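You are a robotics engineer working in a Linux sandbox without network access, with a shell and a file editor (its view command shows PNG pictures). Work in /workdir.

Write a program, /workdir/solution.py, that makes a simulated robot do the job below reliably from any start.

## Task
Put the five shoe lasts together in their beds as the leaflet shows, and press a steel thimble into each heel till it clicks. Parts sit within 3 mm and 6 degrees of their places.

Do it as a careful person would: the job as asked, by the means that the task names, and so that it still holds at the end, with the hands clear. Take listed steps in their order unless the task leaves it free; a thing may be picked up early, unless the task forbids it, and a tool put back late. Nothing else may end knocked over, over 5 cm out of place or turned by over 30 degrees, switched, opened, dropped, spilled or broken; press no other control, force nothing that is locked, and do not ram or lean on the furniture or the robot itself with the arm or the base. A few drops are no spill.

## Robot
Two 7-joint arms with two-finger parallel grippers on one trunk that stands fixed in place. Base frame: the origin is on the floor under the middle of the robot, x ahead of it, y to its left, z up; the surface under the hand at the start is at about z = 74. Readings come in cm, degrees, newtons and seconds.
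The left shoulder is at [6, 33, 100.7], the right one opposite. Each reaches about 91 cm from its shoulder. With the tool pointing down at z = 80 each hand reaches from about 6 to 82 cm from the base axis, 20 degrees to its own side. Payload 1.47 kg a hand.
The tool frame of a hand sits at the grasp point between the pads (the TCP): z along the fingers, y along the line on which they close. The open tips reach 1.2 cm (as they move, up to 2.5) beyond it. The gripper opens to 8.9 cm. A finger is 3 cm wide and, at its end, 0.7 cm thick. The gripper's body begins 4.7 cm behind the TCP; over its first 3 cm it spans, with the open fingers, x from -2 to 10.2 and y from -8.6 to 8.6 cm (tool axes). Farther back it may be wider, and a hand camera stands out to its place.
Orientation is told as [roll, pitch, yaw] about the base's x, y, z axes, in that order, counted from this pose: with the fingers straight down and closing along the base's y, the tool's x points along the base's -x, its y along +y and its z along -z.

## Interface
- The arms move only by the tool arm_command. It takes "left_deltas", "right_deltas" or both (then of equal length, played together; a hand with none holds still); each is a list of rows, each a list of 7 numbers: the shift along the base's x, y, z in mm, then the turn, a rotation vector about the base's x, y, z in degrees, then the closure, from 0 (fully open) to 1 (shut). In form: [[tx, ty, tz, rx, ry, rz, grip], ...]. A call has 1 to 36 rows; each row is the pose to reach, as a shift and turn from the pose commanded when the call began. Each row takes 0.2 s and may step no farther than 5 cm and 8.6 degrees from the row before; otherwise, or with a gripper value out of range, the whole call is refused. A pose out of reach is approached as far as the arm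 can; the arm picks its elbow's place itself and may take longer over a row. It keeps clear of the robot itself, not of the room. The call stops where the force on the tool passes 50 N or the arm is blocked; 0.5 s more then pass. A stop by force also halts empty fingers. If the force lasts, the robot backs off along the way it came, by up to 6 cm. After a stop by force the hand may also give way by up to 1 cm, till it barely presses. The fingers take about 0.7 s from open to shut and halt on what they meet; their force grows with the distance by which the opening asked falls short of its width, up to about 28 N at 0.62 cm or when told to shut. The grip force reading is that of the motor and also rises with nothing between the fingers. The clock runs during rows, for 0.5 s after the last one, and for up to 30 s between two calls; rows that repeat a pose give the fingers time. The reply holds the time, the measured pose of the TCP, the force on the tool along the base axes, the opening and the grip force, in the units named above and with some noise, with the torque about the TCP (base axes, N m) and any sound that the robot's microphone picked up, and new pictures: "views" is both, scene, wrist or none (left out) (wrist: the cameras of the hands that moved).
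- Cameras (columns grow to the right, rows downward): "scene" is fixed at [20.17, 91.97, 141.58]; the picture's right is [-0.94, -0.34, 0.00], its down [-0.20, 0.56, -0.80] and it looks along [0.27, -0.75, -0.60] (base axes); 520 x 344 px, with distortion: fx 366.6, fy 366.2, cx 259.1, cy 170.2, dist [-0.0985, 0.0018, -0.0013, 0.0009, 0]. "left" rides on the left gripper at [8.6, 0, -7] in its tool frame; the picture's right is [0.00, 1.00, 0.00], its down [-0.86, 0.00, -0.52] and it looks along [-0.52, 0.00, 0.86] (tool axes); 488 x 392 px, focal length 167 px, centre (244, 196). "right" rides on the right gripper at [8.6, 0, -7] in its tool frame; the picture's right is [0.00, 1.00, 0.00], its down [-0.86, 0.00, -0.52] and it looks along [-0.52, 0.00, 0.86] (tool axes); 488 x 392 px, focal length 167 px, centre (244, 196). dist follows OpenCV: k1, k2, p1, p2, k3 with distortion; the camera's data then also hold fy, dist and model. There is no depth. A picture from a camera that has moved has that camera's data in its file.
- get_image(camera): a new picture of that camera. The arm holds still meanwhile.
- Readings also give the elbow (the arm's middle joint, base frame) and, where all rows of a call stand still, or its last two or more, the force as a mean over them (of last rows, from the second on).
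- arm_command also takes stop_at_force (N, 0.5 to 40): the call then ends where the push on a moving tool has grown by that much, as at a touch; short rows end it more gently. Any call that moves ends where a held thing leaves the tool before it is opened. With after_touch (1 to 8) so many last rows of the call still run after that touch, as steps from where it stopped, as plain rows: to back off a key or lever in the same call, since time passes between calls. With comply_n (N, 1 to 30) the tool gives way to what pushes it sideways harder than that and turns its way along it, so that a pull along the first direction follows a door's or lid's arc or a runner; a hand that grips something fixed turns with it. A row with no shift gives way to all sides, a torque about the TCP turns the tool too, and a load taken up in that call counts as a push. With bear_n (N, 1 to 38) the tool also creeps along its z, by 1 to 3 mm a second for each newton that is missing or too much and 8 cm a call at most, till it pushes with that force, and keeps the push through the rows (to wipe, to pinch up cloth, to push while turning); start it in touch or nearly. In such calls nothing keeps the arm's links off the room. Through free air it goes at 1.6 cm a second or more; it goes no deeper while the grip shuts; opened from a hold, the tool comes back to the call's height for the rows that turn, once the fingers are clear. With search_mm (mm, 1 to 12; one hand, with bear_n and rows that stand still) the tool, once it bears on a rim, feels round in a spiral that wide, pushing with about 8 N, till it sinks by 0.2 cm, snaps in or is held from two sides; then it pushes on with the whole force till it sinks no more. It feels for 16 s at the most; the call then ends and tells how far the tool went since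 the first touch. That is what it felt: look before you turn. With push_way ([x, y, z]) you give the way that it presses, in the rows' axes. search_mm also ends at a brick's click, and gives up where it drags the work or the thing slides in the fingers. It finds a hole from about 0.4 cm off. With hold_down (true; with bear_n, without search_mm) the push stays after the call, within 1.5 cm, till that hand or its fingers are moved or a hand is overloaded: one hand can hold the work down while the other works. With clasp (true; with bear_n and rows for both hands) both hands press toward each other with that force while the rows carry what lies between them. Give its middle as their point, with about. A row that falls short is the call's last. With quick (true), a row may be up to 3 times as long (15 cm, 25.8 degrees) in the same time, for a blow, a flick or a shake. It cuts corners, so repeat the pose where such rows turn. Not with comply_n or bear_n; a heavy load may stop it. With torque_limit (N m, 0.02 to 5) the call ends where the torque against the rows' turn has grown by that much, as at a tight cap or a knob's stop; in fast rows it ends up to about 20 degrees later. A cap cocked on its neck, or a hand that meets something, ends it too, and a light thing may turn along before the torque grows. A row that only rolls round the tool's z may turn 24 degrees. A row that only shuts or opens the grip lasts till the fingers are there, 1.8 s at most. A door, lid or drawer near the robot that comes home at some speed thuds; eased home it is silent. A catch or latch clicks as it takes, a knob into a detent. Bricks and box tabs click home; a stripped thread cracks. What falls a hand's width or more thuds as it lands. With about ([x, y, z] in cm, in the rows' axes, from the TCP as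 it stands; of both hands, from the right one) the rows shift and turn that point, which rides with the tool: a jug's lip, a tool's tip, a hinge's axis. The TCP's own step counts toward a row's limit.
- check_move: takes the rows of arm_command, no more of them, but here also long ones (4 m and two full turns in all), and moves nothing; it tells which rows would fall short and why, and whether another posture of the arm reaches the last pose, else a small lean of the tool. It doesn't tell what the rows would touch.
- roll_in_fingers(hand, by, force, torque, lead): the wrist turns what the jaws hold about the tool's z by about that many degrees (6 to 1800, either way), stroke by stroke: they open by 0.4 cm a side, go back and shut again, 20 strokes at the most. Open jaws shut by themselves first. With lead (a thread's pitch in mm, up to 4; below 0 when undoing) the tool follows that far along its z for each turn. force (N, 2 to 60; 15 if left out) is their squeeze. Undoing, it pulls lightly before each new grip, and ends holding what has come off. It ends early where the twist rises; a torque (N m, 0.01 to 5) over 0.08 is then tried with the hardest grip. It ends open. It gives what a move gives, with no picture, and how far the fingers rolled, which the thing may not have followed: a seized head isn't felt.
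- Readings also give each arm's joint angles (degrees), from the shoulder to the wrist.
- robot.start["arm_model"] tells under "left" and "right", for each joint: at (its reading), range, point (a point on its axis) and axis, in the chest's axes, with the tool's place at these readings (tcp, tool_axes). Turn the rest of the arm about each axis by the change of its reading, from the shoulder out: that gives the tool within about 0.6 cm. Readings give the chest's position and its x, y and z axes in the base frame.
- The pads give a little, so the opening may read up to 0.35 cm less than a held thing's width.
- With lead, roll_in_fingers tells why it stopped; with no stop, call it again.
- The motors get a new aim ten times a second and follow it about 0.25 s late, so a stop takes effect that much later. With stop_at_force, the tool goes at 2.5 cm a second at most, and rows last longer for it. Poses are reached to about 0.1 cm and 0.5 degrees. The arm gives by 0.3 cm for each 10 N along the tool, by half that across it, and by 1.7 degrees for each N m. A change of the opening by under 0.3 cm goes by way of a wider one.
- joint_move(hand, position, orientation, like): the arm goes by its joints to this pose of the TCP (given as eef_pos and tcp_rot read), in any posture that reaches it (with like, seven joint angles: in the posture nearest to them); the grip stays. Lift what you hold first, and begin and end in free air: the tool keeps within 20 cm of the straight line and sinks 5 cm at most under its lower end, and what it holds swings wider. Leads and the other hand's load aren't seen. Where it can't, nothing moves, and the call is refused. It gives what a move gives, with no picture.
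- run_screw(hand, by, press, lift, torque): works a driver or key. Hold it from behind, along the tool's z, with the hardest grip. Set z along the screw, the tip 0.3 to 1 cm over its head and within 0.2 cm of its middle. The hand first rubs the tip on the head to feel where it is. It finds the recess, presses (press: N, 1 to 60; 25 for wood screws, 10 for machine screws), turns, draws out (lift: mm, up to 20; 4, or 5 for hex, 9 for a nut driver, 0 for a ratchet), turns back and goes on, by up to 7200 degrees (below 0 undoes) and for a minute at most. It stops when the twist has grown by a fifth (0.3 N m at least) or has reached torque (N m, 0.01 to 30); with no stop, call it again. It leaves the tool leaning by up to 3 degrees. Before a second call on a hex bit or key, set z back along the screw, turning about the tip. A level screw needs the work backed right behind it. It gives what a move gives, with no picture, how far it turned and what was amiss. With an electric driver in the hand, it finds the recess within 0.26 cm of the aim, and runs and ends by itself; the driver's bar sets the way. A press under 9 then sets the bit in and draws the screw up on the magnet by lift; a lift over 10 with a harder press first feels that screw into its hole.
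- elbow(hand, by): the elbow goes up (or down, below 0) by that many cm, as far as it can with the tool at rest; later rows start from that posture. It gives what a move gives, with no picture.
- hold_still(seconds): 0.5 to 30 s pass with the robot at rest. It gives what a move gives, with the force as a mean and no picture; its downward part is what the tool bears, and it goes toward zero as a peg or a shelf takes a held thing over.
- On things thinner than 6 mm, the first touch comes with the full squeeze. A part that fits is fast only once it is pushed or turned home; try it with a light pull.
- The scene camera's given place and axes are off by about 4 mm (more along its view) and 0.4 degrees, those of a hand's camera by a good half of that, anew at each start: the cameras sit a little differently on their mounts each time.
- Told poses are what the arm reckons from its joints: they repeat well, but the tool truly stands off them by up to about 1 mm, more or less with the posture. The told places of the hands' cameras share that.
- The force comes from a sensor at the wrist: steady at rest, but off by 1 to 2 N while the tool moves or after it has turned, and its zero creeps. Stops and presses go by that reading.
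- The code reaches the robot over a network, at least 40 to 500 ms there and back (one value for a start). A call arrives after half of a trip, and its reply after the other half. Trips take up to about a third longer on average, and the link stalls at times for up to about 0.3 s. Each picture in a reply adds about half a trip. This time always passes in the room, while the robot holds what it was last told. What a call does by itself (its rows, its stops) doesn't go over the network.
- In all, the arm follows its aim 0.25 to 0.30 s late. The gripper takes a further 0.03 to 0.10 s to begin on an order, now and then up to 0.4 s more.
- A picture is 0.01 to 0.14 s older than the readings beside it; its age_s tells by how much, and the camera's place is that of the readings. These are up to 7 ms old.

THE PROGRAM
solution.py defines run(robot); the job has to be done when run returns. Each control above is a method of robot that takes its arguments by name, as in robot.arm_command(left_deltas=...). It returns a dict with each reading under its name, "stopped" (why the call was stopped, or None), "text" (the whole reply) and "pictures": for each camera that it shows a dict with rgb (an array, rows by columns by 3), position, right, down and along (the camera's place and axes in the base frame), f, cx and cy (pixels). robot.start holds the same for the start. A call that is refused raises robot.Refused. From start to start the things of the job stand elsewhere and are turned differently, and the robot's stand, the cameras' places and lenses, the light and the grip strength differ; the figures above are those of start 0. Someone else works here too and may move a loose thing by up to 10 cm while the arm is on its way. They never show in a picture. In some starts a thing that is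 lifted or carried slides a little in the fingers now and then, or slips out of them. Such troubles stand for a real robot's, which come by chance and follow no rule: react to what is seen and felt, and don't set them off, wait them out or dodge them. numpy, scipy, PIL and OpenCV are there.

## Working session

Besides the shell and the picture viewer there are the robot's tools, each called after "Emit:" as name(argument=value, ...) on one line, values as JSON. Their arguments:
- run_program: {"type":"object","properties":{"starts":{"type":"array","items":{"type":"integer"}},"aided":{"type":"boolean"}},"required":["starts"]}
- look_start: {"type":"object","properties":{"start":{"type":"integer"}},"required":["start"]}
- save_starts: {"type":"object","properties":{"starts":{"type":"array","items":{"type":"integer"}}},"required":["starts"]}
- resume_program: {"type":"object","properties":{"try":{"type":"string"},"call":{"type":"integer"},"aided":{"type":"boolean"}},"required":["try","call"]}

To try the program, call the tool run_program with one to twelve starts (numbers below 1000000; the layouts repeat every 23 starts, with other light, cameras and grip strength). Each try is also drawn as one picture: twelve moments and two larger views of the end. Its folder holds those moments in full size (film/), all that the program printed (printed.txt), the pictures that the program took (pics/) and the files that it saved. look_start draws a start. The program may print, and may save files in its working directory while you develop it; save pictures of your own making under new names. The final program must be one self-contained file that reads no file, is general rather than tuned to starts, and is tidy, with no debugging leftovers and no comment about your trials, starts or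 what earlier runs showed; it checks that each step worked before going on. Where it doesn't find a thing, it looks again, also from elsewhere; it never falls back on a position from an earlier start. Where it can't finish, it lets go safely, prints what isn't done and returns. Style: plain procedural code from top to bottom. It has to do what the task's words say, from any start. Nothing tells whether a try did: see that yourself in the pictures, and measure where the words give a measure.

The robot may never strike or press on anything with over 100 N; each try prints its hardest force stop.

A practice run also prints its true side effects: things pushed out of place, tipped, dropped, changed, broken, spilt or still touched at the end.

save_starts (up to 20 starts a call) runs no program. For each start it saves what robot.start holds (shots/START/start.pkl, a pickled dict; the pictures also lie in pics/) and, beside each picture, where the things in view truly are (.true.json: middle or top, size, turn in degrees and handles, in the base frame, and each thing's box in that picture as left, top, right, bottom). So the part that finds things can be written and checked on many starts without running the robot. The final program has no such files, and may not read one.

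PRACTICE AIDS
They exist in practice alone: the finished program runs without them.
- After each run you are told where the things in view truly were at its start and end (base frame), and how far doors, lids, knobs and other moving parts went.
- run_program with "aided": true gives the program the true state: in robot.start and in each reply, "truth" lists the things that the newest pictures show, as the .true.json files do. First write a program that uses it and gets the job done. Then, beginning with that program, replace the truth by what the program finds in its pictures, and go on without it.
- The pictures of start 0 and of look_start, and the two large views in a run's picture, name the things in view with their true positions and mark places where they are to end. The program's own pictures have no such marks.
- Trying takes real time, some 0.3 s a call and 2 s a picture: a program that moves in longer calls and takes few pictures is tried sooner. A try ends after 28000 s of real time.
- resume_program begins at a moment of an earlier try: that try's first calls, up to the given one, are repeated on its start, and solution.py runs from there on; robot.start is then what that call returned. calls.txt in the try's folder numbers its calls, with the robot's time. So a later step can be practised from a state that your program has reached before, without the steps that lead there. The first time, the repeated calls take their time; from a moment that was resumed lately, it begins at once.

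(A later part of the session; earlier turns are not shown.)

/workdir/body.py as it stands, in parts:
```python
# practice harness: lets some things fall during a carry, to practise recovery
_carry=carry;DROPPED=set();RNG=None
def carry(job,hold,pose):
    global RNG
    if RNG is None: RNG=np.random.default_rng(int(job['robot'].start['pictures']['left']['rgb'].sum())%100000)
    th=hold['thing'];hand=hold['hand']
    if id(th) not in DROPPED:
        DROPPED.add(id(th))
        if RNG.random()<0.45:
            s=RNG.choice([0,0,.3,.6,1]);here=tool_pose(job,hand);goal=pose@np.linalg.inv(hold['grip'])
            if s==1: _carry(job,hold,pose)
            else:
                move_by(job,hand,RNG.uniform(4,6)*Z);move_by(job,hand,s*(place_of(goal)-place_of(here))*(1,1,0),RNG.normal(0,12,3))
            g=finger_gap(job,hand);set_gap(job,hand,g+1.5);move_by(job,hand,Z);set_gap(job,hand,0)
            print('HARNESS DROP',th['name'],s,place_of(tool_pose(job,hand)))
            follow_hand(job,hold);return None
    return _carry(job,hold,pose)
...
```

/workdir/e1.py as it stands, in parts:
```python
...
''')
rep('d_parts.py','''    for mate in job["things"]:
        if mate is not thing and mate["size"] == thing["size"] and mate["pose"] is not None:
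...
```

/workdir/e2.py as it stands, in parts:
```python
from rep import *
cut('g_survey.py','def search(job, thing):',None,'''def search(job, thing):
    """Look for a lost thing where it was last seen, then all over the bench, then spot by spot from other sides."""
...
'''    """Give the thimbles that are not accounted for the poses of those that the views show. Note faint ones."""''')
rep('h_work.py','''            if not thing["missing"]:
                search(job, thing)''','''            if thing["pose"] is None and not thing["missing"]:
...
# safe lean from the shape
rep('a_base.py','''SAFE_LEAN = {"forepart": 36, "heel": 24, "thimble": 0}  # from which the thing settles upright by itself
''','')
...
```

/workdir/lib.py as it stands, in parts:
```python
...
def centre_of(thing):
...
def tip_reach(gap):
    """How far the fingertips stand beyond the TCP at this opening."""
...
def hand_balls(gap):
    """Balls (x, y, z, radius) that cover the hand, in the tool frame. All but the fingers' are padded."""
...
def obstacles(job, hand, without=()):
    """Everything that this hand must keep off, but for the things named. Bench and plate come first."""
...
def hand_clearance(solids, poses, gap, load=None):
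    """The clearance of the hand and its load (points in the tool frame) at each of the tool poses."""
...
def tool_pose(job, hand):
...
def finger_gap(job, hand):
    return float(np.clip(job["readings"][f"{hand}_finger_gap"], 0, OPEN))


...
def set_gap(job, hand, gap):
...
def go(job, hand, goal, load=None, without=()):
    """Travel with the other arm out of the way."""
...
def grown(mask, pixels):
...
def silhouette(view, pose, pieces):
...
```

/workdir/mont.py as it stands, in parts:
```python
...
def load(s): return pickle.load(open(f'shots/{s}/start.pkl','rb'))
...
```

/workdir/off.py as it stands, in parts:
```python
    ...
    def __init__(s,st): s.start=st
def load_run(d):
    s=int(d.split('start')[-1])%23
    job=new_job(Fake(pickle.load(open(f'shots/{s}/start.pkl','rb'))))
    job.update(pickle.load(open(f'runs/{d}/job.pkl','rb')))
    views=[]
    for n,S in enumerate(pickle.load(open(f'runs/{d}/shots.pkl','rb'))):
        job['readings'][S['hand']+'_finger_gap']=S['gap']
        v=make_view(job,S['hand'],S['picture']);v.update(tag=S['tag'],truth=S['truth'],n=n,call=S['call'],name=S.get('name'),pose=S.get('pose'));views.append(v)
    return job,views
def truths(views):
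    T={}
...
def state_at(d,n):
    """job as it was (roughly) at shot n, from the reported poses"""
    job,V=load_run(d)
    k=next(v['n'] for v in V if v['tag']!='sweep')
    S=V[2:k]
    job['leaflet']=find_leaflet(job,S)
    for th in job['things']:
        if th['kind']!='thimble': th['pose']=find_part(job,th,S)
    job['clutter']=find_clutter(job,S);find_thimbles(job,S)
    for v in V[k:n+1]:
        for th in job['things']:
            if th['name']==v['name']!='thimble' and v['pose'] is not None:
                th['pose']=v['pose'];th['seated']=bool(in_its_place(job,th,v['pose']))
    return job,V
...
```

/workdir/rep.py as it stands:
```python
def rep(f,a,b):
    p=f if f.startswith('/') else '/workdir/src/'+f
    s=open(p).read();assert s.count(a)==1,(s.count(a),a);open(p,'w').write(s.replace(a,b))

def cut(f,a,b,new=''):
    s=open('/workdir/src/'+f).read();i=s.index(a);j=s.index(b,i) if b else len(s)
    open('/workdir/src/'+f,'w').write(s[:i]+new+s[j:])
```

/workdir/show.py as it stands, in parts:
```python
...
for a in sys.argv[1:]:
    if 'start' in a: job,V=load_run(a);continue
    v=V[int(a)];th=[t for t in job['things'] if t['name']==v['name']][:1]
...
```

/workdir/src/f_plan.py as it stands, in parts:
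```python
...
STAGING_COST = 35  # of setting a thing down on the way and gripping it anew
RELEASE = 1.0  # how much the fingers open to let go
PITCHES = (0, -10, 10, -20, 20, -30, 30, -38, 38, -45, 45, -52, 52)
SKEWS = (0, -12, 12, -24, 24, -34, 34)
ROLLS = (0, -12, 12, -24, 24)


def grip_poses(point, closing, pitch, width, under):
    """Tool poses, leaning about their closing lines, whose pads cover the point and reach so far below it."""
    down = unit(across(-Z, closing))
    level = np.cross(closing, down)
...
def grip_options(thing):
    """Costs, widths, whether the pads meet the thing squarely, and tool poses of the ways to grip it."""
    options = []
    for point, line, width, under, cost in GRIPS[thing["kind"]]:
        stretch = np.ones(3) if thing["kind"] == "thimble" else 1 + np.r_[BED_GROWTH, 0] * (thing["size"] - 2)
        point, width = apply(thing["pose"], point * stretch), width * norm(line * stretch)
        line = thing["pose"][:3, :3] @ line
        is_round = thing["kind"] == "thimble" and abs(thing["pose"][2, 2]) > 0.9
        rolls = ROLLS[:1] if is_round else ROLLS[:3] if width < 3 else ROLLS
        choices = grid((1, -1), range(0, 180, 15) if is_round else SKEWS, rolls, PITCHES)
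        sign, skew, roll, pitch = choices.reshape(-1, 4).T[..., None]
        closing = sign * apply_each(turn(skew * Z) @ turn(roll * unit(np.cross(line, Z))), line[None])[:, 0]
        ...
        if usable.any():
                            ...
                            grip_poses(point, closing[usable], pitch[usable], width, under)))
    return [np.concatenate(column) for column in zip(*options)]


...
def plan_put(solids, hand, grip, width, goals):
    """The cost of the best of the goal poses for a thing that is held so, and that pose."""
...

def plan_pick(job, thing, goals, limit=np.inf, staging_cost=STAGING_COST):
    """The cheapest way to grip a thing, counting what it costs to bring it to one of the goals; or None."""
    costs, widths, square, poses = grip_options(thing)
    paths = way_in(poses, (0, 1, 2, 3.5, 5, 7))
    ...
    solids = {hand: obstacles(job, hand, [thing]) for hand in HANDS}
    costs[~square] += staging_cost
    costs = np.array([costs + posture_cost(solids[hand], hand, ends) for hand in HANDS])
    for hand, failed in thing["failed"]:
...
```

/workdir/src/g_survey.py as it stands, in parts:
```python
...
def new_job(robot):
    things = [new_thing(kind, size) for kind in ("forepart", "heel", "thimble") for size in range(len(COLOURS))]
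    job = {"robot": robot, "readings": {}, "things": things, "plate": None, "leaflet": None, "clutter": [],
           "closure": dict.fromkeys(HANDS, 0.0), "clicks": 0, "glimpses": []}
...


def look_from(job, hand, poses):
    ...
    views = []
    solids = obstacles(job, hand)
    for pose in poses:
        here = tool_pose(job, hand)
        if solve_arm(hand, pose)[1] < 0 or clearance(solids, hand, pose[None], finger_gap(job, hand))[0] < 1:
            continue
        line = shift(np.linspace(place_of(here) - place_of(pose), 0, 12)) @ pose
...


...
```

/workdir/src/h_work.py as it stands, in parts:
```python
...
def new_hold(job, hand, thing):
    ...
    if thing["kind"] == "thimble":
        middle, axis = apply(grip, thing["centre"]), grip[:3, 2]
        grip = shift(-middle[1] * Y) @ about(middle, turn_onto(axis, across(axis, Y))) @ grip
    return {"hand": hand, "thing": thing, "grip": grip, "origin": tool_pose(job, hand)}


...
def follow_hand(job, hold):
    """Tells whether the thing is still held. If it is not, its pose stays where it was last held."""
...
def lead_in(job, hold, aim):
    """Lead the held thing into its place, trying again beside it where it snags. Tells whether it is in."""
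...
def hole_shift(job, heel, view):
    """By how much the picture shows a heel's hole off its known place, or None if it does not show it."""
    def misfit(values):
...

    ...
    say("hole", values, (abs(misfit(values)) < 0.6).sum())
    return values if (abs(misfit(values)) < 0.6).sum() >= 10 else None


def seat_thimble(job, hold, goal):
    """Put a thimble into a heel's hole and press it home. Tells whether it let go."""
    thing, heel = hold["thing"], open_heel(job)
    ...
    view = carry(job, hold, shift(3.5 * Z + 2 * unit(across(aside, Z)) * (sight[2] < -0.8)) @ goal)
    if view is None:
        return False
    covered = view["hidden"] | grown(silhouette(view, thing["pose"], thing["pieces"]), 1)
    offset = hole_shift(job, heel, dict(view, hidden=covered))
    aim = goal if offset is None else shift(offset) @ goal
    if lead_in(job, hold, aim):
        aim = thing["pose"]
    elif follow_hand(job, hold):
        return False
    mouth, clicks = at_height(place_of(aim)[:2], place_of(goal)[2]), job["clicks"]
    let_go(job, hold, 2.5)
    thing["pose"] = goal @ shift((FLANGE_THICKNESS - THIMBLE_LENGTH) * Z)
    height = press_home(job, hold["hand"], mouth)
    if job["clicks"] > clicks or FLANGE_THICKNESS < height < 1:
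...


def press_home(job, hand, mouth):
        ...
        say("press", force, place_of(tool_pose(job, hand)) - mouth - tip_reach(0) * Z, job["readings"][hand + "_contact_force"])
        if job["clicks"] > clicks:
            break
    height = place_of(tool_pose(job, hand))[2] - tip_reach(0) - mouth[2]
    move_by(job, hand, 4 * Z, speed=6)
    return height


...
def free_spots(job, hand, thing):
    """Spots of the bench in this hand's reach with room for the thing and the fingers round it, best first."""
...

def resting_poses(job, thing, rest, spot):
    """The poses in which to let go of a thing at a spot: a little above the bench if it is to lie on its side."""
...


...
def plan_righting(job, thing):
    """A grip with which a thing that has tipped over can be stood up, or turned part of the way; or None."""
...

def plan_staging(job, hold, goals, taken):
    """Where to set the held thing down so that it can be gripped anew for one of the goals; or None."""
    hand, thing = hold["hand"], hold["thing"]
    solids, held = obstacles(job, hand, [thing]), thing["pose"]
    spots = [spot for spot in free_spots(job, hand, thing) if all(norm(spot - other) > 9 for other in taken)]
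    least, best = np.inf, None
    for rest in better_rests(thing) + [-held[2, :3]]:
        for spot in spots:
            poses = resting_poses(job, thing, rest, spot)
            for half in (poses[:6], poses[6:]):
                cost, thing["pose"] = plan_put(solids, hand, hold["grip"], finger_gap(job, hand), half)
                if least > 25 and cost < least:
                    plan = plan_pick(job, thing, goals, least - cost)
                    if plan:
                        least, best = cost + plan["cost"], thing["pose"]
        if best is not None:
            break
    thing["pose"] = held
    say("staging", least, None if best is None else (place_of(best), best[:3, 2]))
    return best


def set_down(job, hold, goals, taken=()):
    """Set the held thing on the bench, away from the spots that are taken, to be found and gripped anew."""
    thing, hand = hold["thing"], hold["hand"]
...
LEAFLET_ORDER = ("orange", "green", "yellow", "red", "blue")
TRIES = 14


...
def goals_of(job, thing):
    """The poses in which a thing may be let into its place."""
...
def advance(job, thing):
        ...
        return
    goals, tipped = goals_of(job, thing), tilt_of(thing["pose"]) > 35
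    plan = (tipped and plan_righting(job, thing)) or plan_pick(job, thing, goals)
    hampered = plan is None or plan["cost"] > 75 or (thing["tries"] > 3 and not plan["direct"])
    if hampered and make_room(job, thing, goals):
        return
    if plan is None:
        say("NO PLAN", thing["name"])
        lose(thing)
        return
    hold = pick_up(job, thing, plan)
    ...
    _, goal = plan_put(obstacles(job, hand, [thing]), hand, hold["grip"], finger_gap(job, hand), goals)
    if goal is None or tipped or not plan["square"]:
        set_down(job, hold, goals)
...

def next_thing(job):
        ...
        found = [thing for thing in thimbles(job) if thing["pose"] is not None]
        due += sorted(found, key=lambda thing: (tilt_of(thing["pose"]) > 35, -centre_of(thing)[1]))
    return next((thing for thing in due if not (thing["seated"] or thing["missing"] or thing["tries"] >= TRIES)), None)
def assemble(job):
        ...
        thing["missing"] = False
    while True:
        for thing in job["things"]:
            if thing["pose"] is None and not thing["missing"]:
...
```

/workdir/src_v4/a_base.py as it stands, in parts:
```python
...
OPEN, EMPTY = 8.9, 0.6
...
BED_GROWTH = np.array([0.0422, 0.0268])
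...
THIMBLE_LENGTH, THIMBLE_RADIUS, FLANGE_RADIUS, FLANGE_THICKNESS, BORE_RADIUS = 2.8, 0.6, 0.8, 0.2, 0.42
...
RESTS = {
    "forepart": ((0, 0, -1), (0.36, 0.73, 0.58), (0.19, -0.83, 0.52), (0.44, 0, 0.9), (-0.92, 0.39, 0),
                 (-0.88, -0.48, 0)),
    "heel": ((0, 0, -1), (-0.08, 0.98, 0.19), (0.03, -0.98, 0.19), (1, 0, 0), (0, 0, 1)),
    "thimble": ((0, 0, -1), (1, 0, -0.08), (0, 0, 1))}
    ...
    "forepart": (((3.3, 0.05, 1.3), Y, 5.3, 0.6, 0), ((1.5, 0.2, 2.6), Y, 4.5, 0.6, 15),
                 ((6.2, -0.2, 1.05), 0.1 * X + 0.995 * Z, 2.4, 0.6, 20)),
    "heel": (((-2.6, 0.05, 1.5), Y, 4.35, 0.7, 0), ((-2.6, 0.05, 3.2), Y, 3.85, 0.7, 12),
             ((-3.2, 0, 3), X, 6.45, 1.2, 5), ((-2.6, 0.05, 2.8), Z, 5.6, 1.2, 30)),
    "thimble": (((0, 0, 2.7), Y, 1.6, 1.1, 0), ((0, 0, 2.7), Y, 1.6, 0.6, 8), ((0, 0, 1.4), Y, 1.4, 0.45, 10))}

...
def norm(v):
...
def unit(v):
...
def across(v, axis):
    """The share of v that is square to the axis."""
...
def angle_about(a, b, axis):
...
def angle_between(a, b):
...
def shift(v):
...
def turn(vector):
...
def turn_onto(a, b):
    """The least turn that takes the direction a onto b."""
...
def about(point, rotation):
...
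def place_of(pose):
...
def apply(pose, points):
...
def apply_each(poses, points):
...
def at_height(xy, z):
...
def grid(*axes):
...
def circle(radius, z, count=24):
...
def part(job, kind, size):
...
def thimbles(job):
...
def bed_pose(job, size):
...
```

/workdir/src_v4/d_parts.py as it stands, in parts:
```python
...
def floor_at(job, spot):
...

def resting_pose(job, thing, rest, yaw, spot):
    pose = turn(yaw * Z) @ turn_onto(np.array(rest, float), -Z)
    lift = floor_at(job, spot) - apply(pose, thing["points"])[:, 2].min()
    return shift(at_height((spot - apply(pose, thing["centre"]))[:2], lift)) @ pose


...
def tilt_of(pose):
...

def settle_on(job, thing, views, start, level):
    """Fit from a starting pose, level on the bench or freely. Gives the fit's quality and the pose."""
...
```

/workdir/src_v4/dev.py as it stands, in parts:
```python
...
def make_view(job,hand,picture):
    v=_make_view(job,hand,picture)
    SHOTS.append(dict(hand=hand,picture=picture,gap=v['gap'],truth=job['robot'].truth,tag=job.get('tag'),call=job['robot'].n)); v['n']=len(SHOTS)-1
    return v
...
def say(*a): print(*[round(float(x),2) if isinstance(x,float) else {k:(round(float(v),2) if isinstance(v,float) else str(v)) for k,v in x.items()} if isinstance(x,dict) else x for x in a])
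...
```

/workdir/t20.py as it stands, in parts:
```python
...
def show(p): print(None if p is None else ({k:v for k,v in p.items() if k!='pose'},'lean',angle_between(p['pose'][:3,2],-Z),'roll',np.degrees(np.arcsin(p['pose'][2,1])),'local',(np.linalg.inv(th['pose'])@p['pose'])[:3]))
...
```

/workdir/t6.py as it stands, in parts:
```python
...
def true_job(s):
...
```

```bash
cd /workdir && cat > /tmp/p.py <<'EOF'
from rep import *
rep('a_base.py','''((6.2, -0.2, 1.05), 0.1 * X + 0.995 * Z, 2.4, 0.6, 20)),''','''((6.2, -0.2, 1.05), 0.1 * X + 0.995 * Z, 2.4, 0.6, 30),
                 ((1.2, 0.2, 2.7), 0.545 * Y - 0.839 * Z, 6.3, 1, 20),
                 ((1.2, 0.2, 2.7), 0.545 * Y + 0.839 * Z, 6.3, 1, 20)),''')
rep('d_parts.py','''def resting_pose(job, thing, rest, yaw, spot):
    pose = turn(yaw * Z) @ turn_onto(np.array(rest, float), -Z)
    lift = floor_at(job, spot) - apply(pose, thing["points"])[:, 2].min()
    return shift(at_height((spot - apply(pose, thing["centre"]))[:2], lift)) @ pose
''','''def on_floor(job, thing, pose, spot):
    """The pose shifted so that the thing touches bench or plate with its centre over the spot."""
    lift = floor_at(job, spot) - apply(pose, thing["points"])[:, 2].min()
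    return shift(at_height((spot - apply(pose, thing["centre"]))[:2], lift)) @ pose


def resting_pose(job, thing, rest, yaw, spot):
    return on_floor(job, thing, turn(yaw * Z) @ turn_onto(np.array(rest, float), -Z), spot)
''')
rep('d_parts.py','''def settle_on(job''','''def tipped(thing):
    return tilt_of(thing["pose"]) > 35


def settle_on(job''')
rep('f_plan.py','-52, 52)','-52, 52, -60, 60)')
rep('f_plan.py','''ROLLS = (0, -12, 12, -24, 24)
''','''ROLLS = (0, -12, 12, -24, 24)
# Directions of a thing's own frame that may point down as it is let go, and which of them are neighbours.
DOWNS = np.concatenate([circle(np.sin(lean), -np.cos(lean), 30 if np.sin(lean) > 0.1 else 1)
                        for lean in np.linspace(0, np.pi, 19)])
NEIGHBOURS = DOWNS @ DOWNS.T > 0.97
''')
cut('f_plan.py','''        choices = grid((1, -1)''','''    return [np.concatenate(column)''','''        slides = (0, -1, 1) if thing["kind"] == "thimble" else (0,)
        choices = grid((1, -1), range(0, 180, 15) if is_round else SKEWS, rolls, PITCHES, slides)
        sign, skew, roll, pitch, slide = choices.reshape(-1, 5).T[..., None]
        closing = sign * apply_each(turn(skew * Z) @ turn(roll * unit(np.cross(line, Z))), line[None])[:, 0]
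        usable = (abs(closing[:, 2]) < 0.66) & (pitch * slide == 0)[:, 0]
        amiss = (abs(skew) * (not is_round) + 2.4 * abs(roll) + 15 * abs(slide))[usable, 0]
        if usable.any():
            poses = grip_poses(point, closing[usable], pitch[usable], width, under) @ shift(slide[usable] * X)
            options.append((float(cost) + amiss, width + 0 * amiss, amiss == 0, poses))
''')
rep('f_plan.py','''def plan_pick(job, thing, goals, limit=np.inf, staging_cost=STAGING_COST):
    """The cheapest way to grip a thing, counting what it costs to bring it to one of the goals; or None."""
''','''def plan_releases(thing, grips, widths):
    """For each grip and each of DOWNS, the cost of letting the thing go so and how far over the bench it is then.

    Also gives the directions that point down once it has settled. It costs least if it settles upright."""
    heights = ((thing["points"] - thing["centre"]) @ DOWNS.T).max(0)
    settled = np.where(NEIGHBOURS, heights, np.inf).argmin(1)
    for _ in range(5):
        settled = settled[settled]
    rests = DOWNS[settled]
    work_left = (NEIGHBOURS * np.where(settled == 0, 0, 100 + 30 * rests[:, 2])).max(1)
    lifts = []
    for grip, width in zip(grips, widths):
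        balls = np.concatenate([hand_balls(width), hand_balls(min(width + RELEASE, OPEN))])
        depths = (apply(np.linalg.inv(grip), balls[:, :3]) - thing["centre"]) @ DOWNS.T + balls[:, 3:]
        lifts.append(np.maximum(depths.max(0) + 0.1 - heights, 0))
    lifts, leans = np.array(lifts), angle_between(grips[:, None, 2, :3], DOWNS)
    unrest = (3 if thing["kind"] == "thimble" else 0.7) * (angle_between(DOWNS, rests) + 25 * lifts)
    return np.where((lifts < 0.7) & (leans < 64), work_left + unrest + (leans / 12) ** 2, np.inf), lifts, rests


def plan_pick(job, thing, goals, limit=np.inf, staging_cost=STAGING_COST):
    """The cheapest grip, counting what it costs to bring the thing to one of the goals or to right it; or None."""
''')
rep('f_plan.py','''    costs[~square] += staging_cost
''','''    if tipped(thing):
        costs += plan_releases(thing, np.linalg.inv(poses) @ thing["pose"], widths)[0].min(1)
        square[:] = False
    else:
        costs[~square] += staging_cost
''')
cut('h_work.py','def resting_poses(','def set_down(','''def plan_staging(job, hold, goals, taken):
    """Where to set the held thing down so that it can be gripped anew for one of the goals; or None."""
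    hand, thing, gap = hold["hand"], hold["thing"], finger_gap(job, hold["hand"])
    solids, held = obstacles(job, hand, [thing]), thing["pose"]
    spots = [spot for spot in free_spots(job, hand, thing) if all(norm(spot - other) > 9 for other in taken)]
    (costs,), (lifts,), rests = plan_releases(thing, hold["grip"][None], [gap])
    least, best = np.inf, None
    for i in np.argsort(costs)[np.arange(8) ** 2]:
        if best is not None or np.isinf(costs[i]):
            break
        for spot, yaws in itertools.product(spots, np.arange(0, 360, 30).reshape(4, 3)):
            poses = shift(lifts[i] * Z) @ [resting_pose(job, thing, DOWNS[i], yaw, spot) for yaw in yaws]
            cost, pose = plan_put(solids, hand, hold["grip"], gap, poses)
            if least > 25 and cost < least:
                thing["pose"] = on_floor(job, thing, turn_onto(pose[:3, :3] @ rests[i], -Z) @ pose, spot)
                plan = plan_pick(job, thing, goals, least - cost)
                if plan:
                    least, best = cost + plan["cost"], pose
    thing["pose"] = held
    say("staging", least, None if best is None else (place_of(best), -best[2, :3]))
    return best


''')
rep('h_work.py','''    goals, tipped = goals_of(job, thing), tilt_of(thing["pose"]) > 35
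    plan = (tipped and plan_righting(job, thing)) or plan_pick(job, thing, goals)
    hampered = plan is None or plan["cost"] > 75 or (thing["tries"] > 3 and not plan["direct"])
''','''    goals = goals_of(job, thing)
    plan = plan_pick(job, thing, goals)
    hampered = plan is None or plan["cost"] > 75 + 50 * tipped(thing) or (thing["tries"] > 4 and not plan["direct"])
''')
rep('h_work.py','''        say("NO PLAN", thing["name"])
''','''        say("NO PLAN", thing["name"])
        thing["tries"] += 3
''')
rep('h_work.py','if goal is None or tipped or not plan["square"]:','if goal is None or not plan["square"]:')
rep('h_work.py','(tilt_of(thing["pose"]) > 35, -centre_of','(tipped(thing), -centre_of')
rep('h_work.py','''about(middle, turn_onto(axis, across(axis, Y))) @ grip''','''about(middle, turn_onto(axis, square)) @ grip''')
rep('h_work.py','''        middle, axis = apply(grip, thing["centre"]), grip[:3, 2]
''','''        middle, axis = apply(grip, thing["centre"]), grip[:3, 2]
        square = axis * (Y if abs(axis[1]) > 0.7 else X + Z)
''')
cut('h_work.py','''    if view is None:
        return False
    covered =''','''    mouth, clicks =''','''    aim = goal
    if view:
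        covered = view["hidden"] | grown(silhouette(view, thing["pose"], thing["pieces"]), 1)
        aim = shift(hole_shift(job, heel, dict(view, hidden=covered))) @ goal
    if view and lead_in(job, hold, aim):
        aim = thing["pose"]
    elif follow_hand(job, hold) or norm(across(place_of(tool_pose(job, hold["hand"]) - goal), Z)) > 5:
        return False
''')
rep('h_work.py','''"""Put a thimble into a heel's hole and press it home. Tells whether it let go."""''','''"""Put a thimble into a heel's hole and press it home, also if it slips out just over it. Tells whether it did."""''')
rep('h_work.py','''off its known place, or None if it does not show it."""''','''off its known place; zero if it does not show it."""''')
rep('h_work.py','''.sum() >= 10 else None''','''.sum() >= 10 else np.zeros(3)''')
rep('h_work.py','''        if job["clicks"] > clicks:
            break
    height = place_of(tool_pose(job, hand))[2] - tip_reach(0) - mouth[2]
''','''        height = place_of(tool_pose(job, hand))[2] - tip_reach(0) - mouth[2]
        if job["clicks"] > clicks or height < FLANGE_THICKNESS:
            break
''')
rep('h_work.py','''TRIES = 14
''','''TRIES = 16  # for each thing
PATIENCE = 3600  # seconds for the whole job
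''')
rep('h_work.py','''    while True:
''','''    while job["readings"]["clock"] < PATIENCE:
''')
rep('g_survey.py','''    solids = obstacles(job, hand)
    for pose in poses:
''','''    solids = obstacles(job, hand)
    if job["closure"][hand] > 0 and hand_clearance(solids, tool_pose(job, hand)[None], OPEN)[0] > 0.5:
        set_gap(job, hand, OPEN)
    for pose in poses:
''')
EOF
PYTHONPATH=. python3 /tmp/p.py && cat > t13.py <<'EOF'
from t6 import *
kind=sys.argv[1]
job=true_job(10);job['things']=[t for t in job['things'] if t['pose'] is not None]
for th in job['things']:
    if th['kind']!='thimble': th['pose']=bed_pose(job,th['size']);th['seated']=True
th=thimbles(job)[0] if kind=='thimble' else part(job,kind,3)
if kind=='forepart':
    for s in range(5): part(job,'heel',s)['pose']=None
th['seated']=False
rng=np.random.default_rng(1)
for r,rest in list(enumerate(RESTS[kind]))[1:]:
    for k in range(4):
        spot=np.array([rng.uniform(42,80),rng.choice([-28,38]),76]);yaw=rng.uniform(0,360)
        th['pose']=resting_pose(job,th,rest,yaw,spot);out=''
        goals=goals_of(job,th)
        for step in range(4):
            t=time.time();p=plan_pick(job,th,goals)
            if not p: out+=' NONE';break
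            hold=dict(hand=p['hand'],thing=th,grip=np.linalg.inv(p['pose'])@th['pose']);job['readings'][p['hand']+'_finger_gap']=p['width']
            t1=time.time();s=plan_staging(job,hold,goals,())
            out+=' | c%.0f w%.1f lean%.0f roll%.0f -> %s %.0f+%.0fs'%(p['cost'],p['width'],angle_between(p['pose'][:3,2],-Z),np.degrees(np.arcsin(p['pose'][2,1])),None if s is None else (np.round(-s[2,:3],1),round(tilt_of(s))),t1-t,time.time()-t1)
            if s is None: break
            R=plan_releases(th,hold['grip'][None],[p['width']])[2][(DOWNS@-s[2,:3]).argmax()]
            th['pose']=on_floor(job,th,turn_onto(s[:3,:3]@R,-Z)@s,apply(s,th['centre']))
            if not tipped(th): break
        print(kind,r,spot[:2].round(),round(yaw),out.replace('array',''),flush=True)
EOF
python3 -c "
import pickle;print([k for k in pickle.load(open('shots/0/start.pkl','rb'))])"
(OMP_NUM_THREADS=1 timeout 560 python3 t13.py forepart > /tmp/f.txt 2>&1 &) ; sleep 2; OMP_NUM_THREADS=1 timeout 400 python3 t13.py heel;  OMP_NUM_THREADS=1 timeout 160 python3 t13.py thimble; cat /tmp/f.txt
```

```text
['stopped', 'text', 'clock', 'left_eef_pos', 'left_tcp_rot', 'left_contact_force', 'left_ft_torque', 'left_finger_gap', 'left_finger_force', 'left_joint angles', 'left_elbow', 'right_eef_pos', 'right_tcp_rot', 'right_contact_force', 'right_ft_torque', 'right_finger_gap', 'right_finger_force', 'right_joint angles', 'right_elbow', 'chest position', 'chest axes', 'pictures', 'arm_model']
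heel 1 [61. 38.] 52  | c43 w6.7 lean38 roll5 -> (([ 0. ,  0.2, -1. ]), 10) 0+2s
heel 1 [78. 38.] 112  | c42 w6.7 lean45 roll-5 -> (([-0. ,  0.2, -1. ]), 10) 0+0s
heel 1 [ 58. -28.] 147  | c44 w6.7 lean30 roll5 -> (([-0. ,  0.3, -0.9]), 20) 0+1s
heel 1 [63. 38.] 10  | c42 w6.7 lean45 roll-5 -> (([-0. ,  0.2, -1. ]), 10) 0+0s
heel 2 [71. 38.] 119  | c88 w5.6 lean32 roll-11 -> (([-0.3, -0.4, -0.9]), 30) 0+4s
heel 2 [72. 38.] 109  | c88 w5.6 lean32 roll11 -> (([-0.3, -0.4, -0.9]), 30) 0+4s
heel 2 [59. 38.] 145  | c43 w6.7 lean38 roll2 -> (([-0. , -0.2, -1. ]), 10) 0+2s
heel 2 [ 50. -28.] 94  | c43 w6.7 lean38 roll2 -> (([-0. , -0.2, -1. ]), 10) 0+1s
heel 3 [ 71. -28.] 175  | c35 w4.5 lean20 roll0 -> (([ 0.5, -0. , -0.9]), 30) 1+0s
heel 3 [ 79. -28.] 346  | c54 w4.5 lean10 roll0 -> (([ 0.6, -0. , -0.8]), 40) 1+1s
heel 3 [ 70. -28.] 100  | c31 w4.5 lean38 roll0 -> (([ 0.2, -0. , -1. ]), 10) 1+0s
heel 3 [48. 38.] 349  | c31 w4.5 lean38 roll0 -> (([ 0.2, -0. , -1. ]), 10) 1+0s
heel 4 [ 62. -28.] 224  | c130 w4.5 lean0 roll-0 -> (([-0., -0.,  1.]), 180) 1+15s | c128 w4.5 lean45 roll0 -> (([ 1., -0., -0.]), 90) 1+17s | c31 w4.5 lean38 roll0 -> (([ 0.2, -0. , -1. ]), 10) 1+0s
heel 4 [ 72. -28.] 221  | c130 w4.5 lean0 roll-0 -> (([-0., -0.,  1.]), 180) 1+15s | c128 w4.5 lean45 roll0 -> (([ 1., -0., -0.]), 90) 1+16s | c31 w4.5 lean38 roll0 -> (([ 0.2, -0. , -1. ]), 10) 1+0s
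heel 4 [ 77. -28.] 190  | c131 w4.5 lean10 roll-0 -> (([-0., -0.,  1.]), 180) 1+15s | c128 w4.5 lean45 roll0 -> (([ 1., -0., -0.]), 90) 1+16s | c31 w4.5 lean38 roll0 -> (([ 0.2, -0. , -1. ]), 10) 1+0s
heel 4 [ 59. -28.] 22  | c130 w4.5 lean0 roll0 -> (([-0., -0.,  1.]), 180) 1+15s | c128 w4.5 lean45 roll0 -> (([ 1., -0., -0.]), 90) 1+16s | c31 w4.5 lean38 roll0 -> (([ 0.2, -0. , -1. ]), 10) 1+0s
thimble 1 [61. 38.] 52  | c36 w1.6 lean30 roll0 -> (([-0., -0., -1.]), 0) 0+0s
thimble 1 [78. 38.] 112  | c33 w1.6 lean45 roll0 -> (([-0., -0., -1.]), 0) 0+0s
thimble 1 [ 58. -28.] 147  | c34 w1.6 lean38 roll0 -> (([-0., -0., -1.]), 0) 0+1s
thimble 1 [63. 38.] 10  | c64 w1.6 lean20 roll0 -> (([ 0.2, -0. , -1. ]), 10) 0+0s
thimble 2 [71. 38.] 119  | c140 w1.4 lean0 roll-0 -> (([-0., -0.,  1.]), 180) 0+7s | c140 w1.4 lean0 roll0 -> (([-0., -0.,  1.]), 180) 0+7s | c140 w1.4 lean0 roll0 -> (([-0., -0.,  1.]), 180) 0+7s | c140 w1.4 lean0 roll0 -> (([-0., -0.,  1.]), 180) 0+7s
thimble 2 [72. 38.] 109  | c140 w1.4 lean0 roll-0 -> (([-0., -0.,  1.]), 180) 0+7s | c140 w1.4 lean0 roll0 -> (([-0., -0.,  1.]), 180) 0+7s | c140 w1.4 lean0 roll0 -> (([-0., -0.,  1.]), 180) 0+7s | c140 w1.4 lean0 roll0 -> (([-0., -0.,  1.]), 180) 0+8s
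thimble 2 [59. 38.] 145  | c140 w1.4 lean0 roll-0 -> (([-0., -0.,  1.]), 180) 0+7s | c140 w1.4 lean0 roll0 -> (([-0., -0.,  1.]), 180) 0+7s | c140 w1.4 lean0 roll0 -> (([-0., -0.,  1.]), 180) 0+7s | c140 w1.4 lean0 roll0 -> (([-0., -0.,  1.]), 180) 0+8s
thimble 2 [ 50. -28.] 94  | c140 w1.4 lean0 roll-0 -> (([-0., -0.,  1.]), 180) 0+6s | c140 w1.4 lean0 roll-0 -> (([-0., -0.,  1.]), 180) 0+6s | c140 w1.4 lean0 roll-0 -> (([-0., -0.,  1.]), 180) 0+6s | c140 w1.4 lean0 roll-0 -> (([-0., -0.,  1.]), 180) 0+6s
forepart 1 [61. 38.] 52  | c84 w2.4 lean38 roll38 -> (([ 0.2,  0.6, -0.8]), 40) 1+0s
forepart 1 [78. 38.] 112  | c86 w2.4 lean39 roll38 -> (([ 0.2,  0.6, -0.8]), 40) 1+0s
forepart 1 [ 58. -28.] 147  | c85 w2.4 lean39 roll-38 -> (([ 0.3,  0.6, -0.8]), 40) 1+0s
forepart 1 [63. 38.] 10  | c85 w2.4 lean39 roll38 -> (([ 0.3,  0.6, -0.8]), 40) 1+0s
forepart 2 [71. 38.] 119  | c90 w2.4 lean43 roll-33 -> (([-0.2, -0.6, -0.8]), 40) 0+4s
forepart 2 [72. 38.] 109  | c98 w2.4 lean53 roll33 -> (([-0.3, -0.6, -0.8]), 40) 0+4s
forepart 2 [59. 38.] 145  | c83 w2.4 lean34 roll-33 -> (([ 0.2, -0.6, -0.8]), 40) 0+0s
forepart 2 [ 50. -28.] 94  | c83 w2.4 lean34 roll-33 -> (([ 0.2, -0.6, -0.8]), 40) 0+0s
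forepart 3 [ 71. -28.] 175  | c100 w5.4 lean52 roll0 -> (([ 0.7,  0.2, -0.6]), 50) 1+2s
forepart 3 [ 79. -28.] 346  | c129 w5.4 lean10 roll0 -> (([0.5, 0.2, 0.9]), 150) 1+16s | c72 w5.4 lean53 roll12 -> (([ 0.8, -0. , -0.6]), 50) 1+1s
forepart 3 [ 70. -28.] 100  | c73 w5.4 lean52 roll0 -> (([ 0.8, -0. , -0.6]), 50) 1+2s
forepart 3 [48. 38.] 349  | c73 w5.4 lean45 roll0 -> (([ 0.9, -0. , -0.5]), 60) 1+0s
forepart 4 [ 62. -28.] 224  | c43 w5.4 lean25 roll-23 -> (([-0.5,  0. , -0.9]), 30) 1+0s
forepart 4 [ 72. -28.] 221  | c53 w5.4 lean23 roll-23 -> (([-0.6,  0. , -0.8]), 40) 1+0s
forepart 4 [ 77. -28.] 190  | c50 w5.4 lean23 roll-23 -> (([-0.6,  0. , -0.8]), 40) 1+0s
forepart 4 [ 59. -28.] 22  | c32 w5.4 lean43 roll-23 -> (([-0.2,  0. , -1. ]), 10) 1+0s
forepart 5 [66. 38.] 213  | c34 w5.4 lean52 roll29 -> (([-0.2,  0. , -1. ]), 10) 1+0s
forepart 5 [52. 38.] 302  | c45 w5.4 lean30 roll-29 -> (([-0.5,  0. , -0.9]), 30) 1+0s
forepart 5 [61. 38.] 271  | c34 w5.4 lean52 roll29 -> (([-0.2,  0. , -1. ]), 10) 1+0s
forepart 5 [48. 38.] 295  | c46 w5.4 lean57 roll29 -> (([-0.2, -0. , -1. ]), 10) 1+0s
```

```bash
cd /workdir && cat > /tmp/p.py <<'EOF'
from rep import *
rep('f_plan.py','100 + 30 * rests[:, 2]','85 + 75 * rests[:, 2]')
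rep('dev.py','''SHOTS.append(dict(hand=hand,picture=picture,''','''SHOTS.append(dict(hand=hand,picture=dict(picture,rgb=cv2.imencode('.png',picture['rgb'],[16,1])[1]),''')
rep('/workdir/off.py','''        job['readings'][S['hand']+'_finger_gap']=S['gap']
''','''        job['readings'][S['hand']+'_finger_gap']=S['gap']
        if only is not None and n>26 and n not in only: views.append(dict(tag=S['tag'],truth=S['truth'],n=n,call=S['call'],name=S.get('name'),pose=S.get('pose')));continue
        if S['picture']['rgb'].ndim<3: S['picture']['rgb']=cv2.imdecode(S['picture']['rgb'],1)
''')
rep('/workdir/off.py','def load_run(d):','def load_run(d,only=None):')
rep('/workdir/off.py','''    job,V=load_run(d)
    k=''','''    job,V=load_run(d,range(n-12,n+12))
    k=''')
rep('/workdir/show.py',"load_run(a)","load_run(a,[int(b) for b in sys.argv[1:] if b.isdigit()])")
rep('/workdir/body_drop.py',"if RNG.random()<0.45:","if RNG.random()<0.4 and 47<centre_of(th)[0]<78 and -30<centre_of(th)[1]<45:")
rep('/workdir/body_drop.py',"_carry=carry;","PATIENCE=1900\n_carry=carry;")
rep('/workdir/body_drop.py',"RNG.uniform(4,6)*Z","RNG.uniform(3,5)*Z")
EOF
PYTHONPATH=. python3 /tmp/p.py && cp body_drop.py body.py && OMP_NUM_THREADS=1 timeout 300 python3 t13.py thimble | tail -4; sh mk.sh
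```

```text
thimble 2 [71. 38.] 119  | c170 w1.4 lean0 roll-0 -> (([-0., -0.,  1.]), 180) 0+7s | c170 w1.4 lean0 roll0 -> (([-0., -0.,  1.]), 180) 0+7s | c170 w1.4 lean0 roll0 -> (([-0., -0.,  1.]), 180) 0+8s | c170 w1.4 lean0 roll0 -> (([-0., -0.,  1.]), 180) 0+8s
thimble 2 [72. 38.] 109  | c170 w1.4 lean0 roll0 -> (([-0., -0.,  1.]), 180) 0+8s | c170 w1.4 lean0 roll0 -> (([-0., -0.,  1.]), 180) 0+8s | c170 w1.4 lean0 roll0 -> (([-0., -0.,  1.]), 180) 0+8s | c170 w1.4 lean0 roll0 -> (([-0., -0.,  1.]), 180) 0+8s
thimble 2 [59. 38.] 145  | c170 w1.4 lean0 roll0 -> (([-0., -0.,  1.]), 180) 0+7s | c170 w1.4 lean0 roll0 -> (([-0., -0.,  1.]), 180) 0+7s | c170 w1.4 lean0 roll0 -> (([-0., -0.,  1.]), 180) 0+7s | c170 w1.4 lean0 roll0 -> (([-0., -0.,  1.]), 180) 0+7s
thimble 2 [ 50. -28.] 94  | c170 w1.4 lean0 roll-0 -> (([-0., -0.,  1.]), 180) 0+6s | c170 w1.4 lean0 roll-0 -> (([-0., -0.,  1.]), 180) 0+6s | c170 w1.4 lean0 roll-0 -> (([-0., -0.,  1.]), 180) 0+6s | c170 w1.4 lean0 roll-0 -> (([-0., -0.,  1.]), 180) 0+6s
```

```bash
cd /workdir && cat > /tmp/p.py <<'EOF'
from rep import *
rep('f_plan.py','''    unrest = (3 if thing["kind"] == "thimble" else 0.7) * (angle_between(DOWNS, rests) + 25 * lifts)
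''','''    may_topple = (settled == 0) & (thing["kind"] == "thimble")
    unrest = np.where(may_topple, 3, 0.7) * (angle_between(DOWNS, rests) + 25 * lifts)
''')
EOF
PYTHONPATH=. python3 /tmp/p.py && OMP_NUM_THREADS=1 timeout 300 python3 t13.py thimble | tail -4; sh mk.sh
```

```text
thimble 1 [63. 38.] 10  | c64 w1.6 lean20 roll0 -> (([ 0.2, -0. , -1. ]), 10) 0+0s
thimble 2 [71. 38.] 119  | c130 w1.4 lean38 roll0 -> (([0.8, 0.4, 0.5]), 120) 0+12s | c70 w1.6 lean46 roll-12 -> (([-0., -0., -1.]), 0) 0+0s
thimble 2 [72. 38.] 109  | c130 w1.4 lean38 roll-0 -> (([-0.8,  0.4,  0.5]), 120) 0+10s | c70 w1.6 lean46 roll12 -> (([-0., -0., -1.]), 0) 0+0s
thimble 2 [59. 38.] 145  | c130 w1.4 lean38 roll0 -> (([-0.8, -0.4,  0.5]), 120) 0+11s | c70 w1.6 lean46 roll-12 -> (([-0., -0., -1.]), 0) 0+0s
Traceback (most recent call last):
  File "/workdir/t13.py", line 20, in <module>
    t1=time.time();s=plan_staging(job,hold,goals,())
                     ~~~~~~~~~~~~^^^^^^^^^^^^^^^^^^^
  File "/workdir/lib.py", line 1875, in plan_staging
    plan = plan_pick(job, thing, goals, least - cost)
  File "/workdir/lib.py", line 1263, in plan_pick
    costs, widths, square, poses = grip_options(thing)
    ^^^^^^^^^^^^^^^^^^^^^^^^^^^^
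ValueError: not enough values to unpack (expected 4, got 0)
```

```bash
cd /workdir && cat > /tmp/p.py <<'EOF'
from rep import *
rep('a_base.py','''((0, 0, 1.4), Y, 1.4, 0.45, 10))}''','''((0, 0, 1.4), Y, 1.4, 0.45, 10),
                ((0, 0, 1.4), Z, 2.8, 0.4, 10))}''')
rep('f_plan.py','''    options = []
    for point, line''','''    options, pose, is_thimble = [], thing["pose"], thing["kind"] == "thimble"
    if is_thimble:
        pose = pose @ turn(angle_about(X, -pose[2, :3] * (1, 1, 0), Z) * Z)  # with its y level
    is_round = is_thimble and abs(pose[2, 2]) > 0.9
    stretch = np.ones(3) if is_thimble else 1 + np.r_[BED_GROWTH, 0] * (thing["size"] - 2)
    for point, line''')
cut('f_plan.py','''        stretch = np.ones(3) if thing["kind"]''','''        sign, skew, roll''','''        point, width, line = apply(pose, point * stretch), width * norm(line * stretch), pose[:3, :3] @ line
        rolls = ROLLS[:1] if is_round else ROLLS[:3] if width < 3 else ROLLS
        slides = (0, -1, 1) if is_thimble else (0,)
        choices = grid((1, -1), range(0, 180, 15) if is_round else SKEWS, rolls, PITCHES, slides)
''')
EOF
PYTHONPATH=. python3 /tmp/p.py && OMP_NUM_THREADS=1 timeout 300 python3 t13.py thimble | tail -4; cat > t31.py <<'EOF'
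from t6 import *
job=true_job(16);job['things']=[t for t in job['things'] if t['pose'] is not None]
for th in job['things']:
    if th['kind']!='thimble': th['pose']=bed_pose(job,th['size']);th['seated']=True
th=thimbles(job)[1]
for spot,yaw in (((45.3,0),80),((47.6,0),90),((46.5,0),0),((46,0),45),((55,23.05),4),((55,23.8),90),((55,23.8),270),((55,23.5),45),((55,-17.1),0),((69.4,5),90),((49.7,3),90),((50,6.7),0),((54,6.7),0),((54,21.2),0),((67,6.7),0)):
    th['pose']=resting_pose(job,th,RESTS['thimble'][1],yaw,np.array([*spot,75.]));p=plan_pick(job,th,goals_of(job,th))
    print(spot,yaw,p and (round(p['cost']),p['width'],p['pose'][:3,2]))
EOF
python3 t31.py; sh mk.sh
```

```text
thimble 2 [71. 38.] 119  | c130 w1.4 lean38 roll-0 -> (([0.8, 0.4, 0.5]), 120) 0+15s | c36 w1.6 lean45 roll0 -> (([-0., -0., -1.]), 0) 1+0s
thimble 2 [72. 38.] 109  | c130 w1.4 lean38 roll-0 -> (([0.8, 0.4, 0.5]), 120) 0+15s | c36 w1.6 lean45 roll0 -> (([-0., -0., -1.]), 0) 0+0s
thimble 2 [59. 38.] 145  | c130 w1.4 lean38 roll0 -> (([0.8, 0.4, 0.5]), 120) 0+14s | c36 w1.6 lean45 roll0 -> (([-0., -0., -1.]), 0) 1+0s
thimble 2 [ 50. -28.] 94  | c130 w1.4 lean38 roll-0 -> (([-0.1, -0.9,  0.5]), 120) 0+12s | c36 w1.6 lean45 roll-0 -> (([-0., -0., -1.]), 0) 0+0s
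(45.3, 0) 80 (141, np.float64(2.8), array([-0.  ,  0.08, -1.  ]))
(47.6, 0) 90 (119, np.float64(2.8), array([ 0.  ,  0.08, -1.  ]))
(46.5, 0) 0 (114, np.float64(1.4), array([ 0.17,  0.  , -0.98]))
(46, 0) 45 (195, np.float64(1.6), array([ 0.72, -0.01, -0.69]))
(55, 23.05) 4 None
(55, 23.8) 90 (34, np.float64(1.6), array([-0.  , -0.71, -0.71]))
(55, 23.8) 270 (114, np.float64(1.4), array([ 0.  ,  0.34, -0.94]))
(55, 23.5) 45 (58, np.float64(1.6), array([-0.47, -0.73, -0.5 ]))
(55, -17.1) 0 (114, np.float64(2.8), array([ 0.08,  0.  , -1.  ]))
(69.4, 5) 90 (124, np.float64(2.8), array([ 0.  ,  0.08, -1.  ]))
(49.7, 3) 90 (97, np.float64(2.8), array([ 0.17,  0.08, -0.98]))
(50, 6.7) 0 (114, np.float64(2.8), array([ 0.08,  0.  , -1.  ]))
(54, 6.7) 0 None
(54, 21.2) 0 (118, np.float64(2.8), array([ 0.08,  0.  , -1.  ]))
(67, 6.7) 0 (107, np.float64(1.6), array([ 0.17,  0.  , -0.98]))
```

```bash
cd /workdir && cat > /tmp/p.py <<'EOF'
from rep import *
rep('f_plan.py','slides = (0, -1, 1) if is_thimble else (0,)','slides = SLIDES if is_thimble else SLIDES[:1]')
rep('f_plan.py','15 * abs(slide)','15 * slide ** 2')
rep('f_plan.py','''ROLLS = (0, -12, 12, -24, 24)
''','''ROLLS = (0, -12, 12, -24, 24)
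SLIDES = (0, -1, 1, -1.4, 1.4)  # of the pads along their width, for a thimble that lies against something
''')
EOF
PYTHONPATH=. python3 /tmp/p.py && python3 t31.py | sed -n 5p; sh mk.sh
```

```text
(55, 23.05) 4 (129, np.float64(2.8), array([ 0.08,  0.01, -1.  ]))
```

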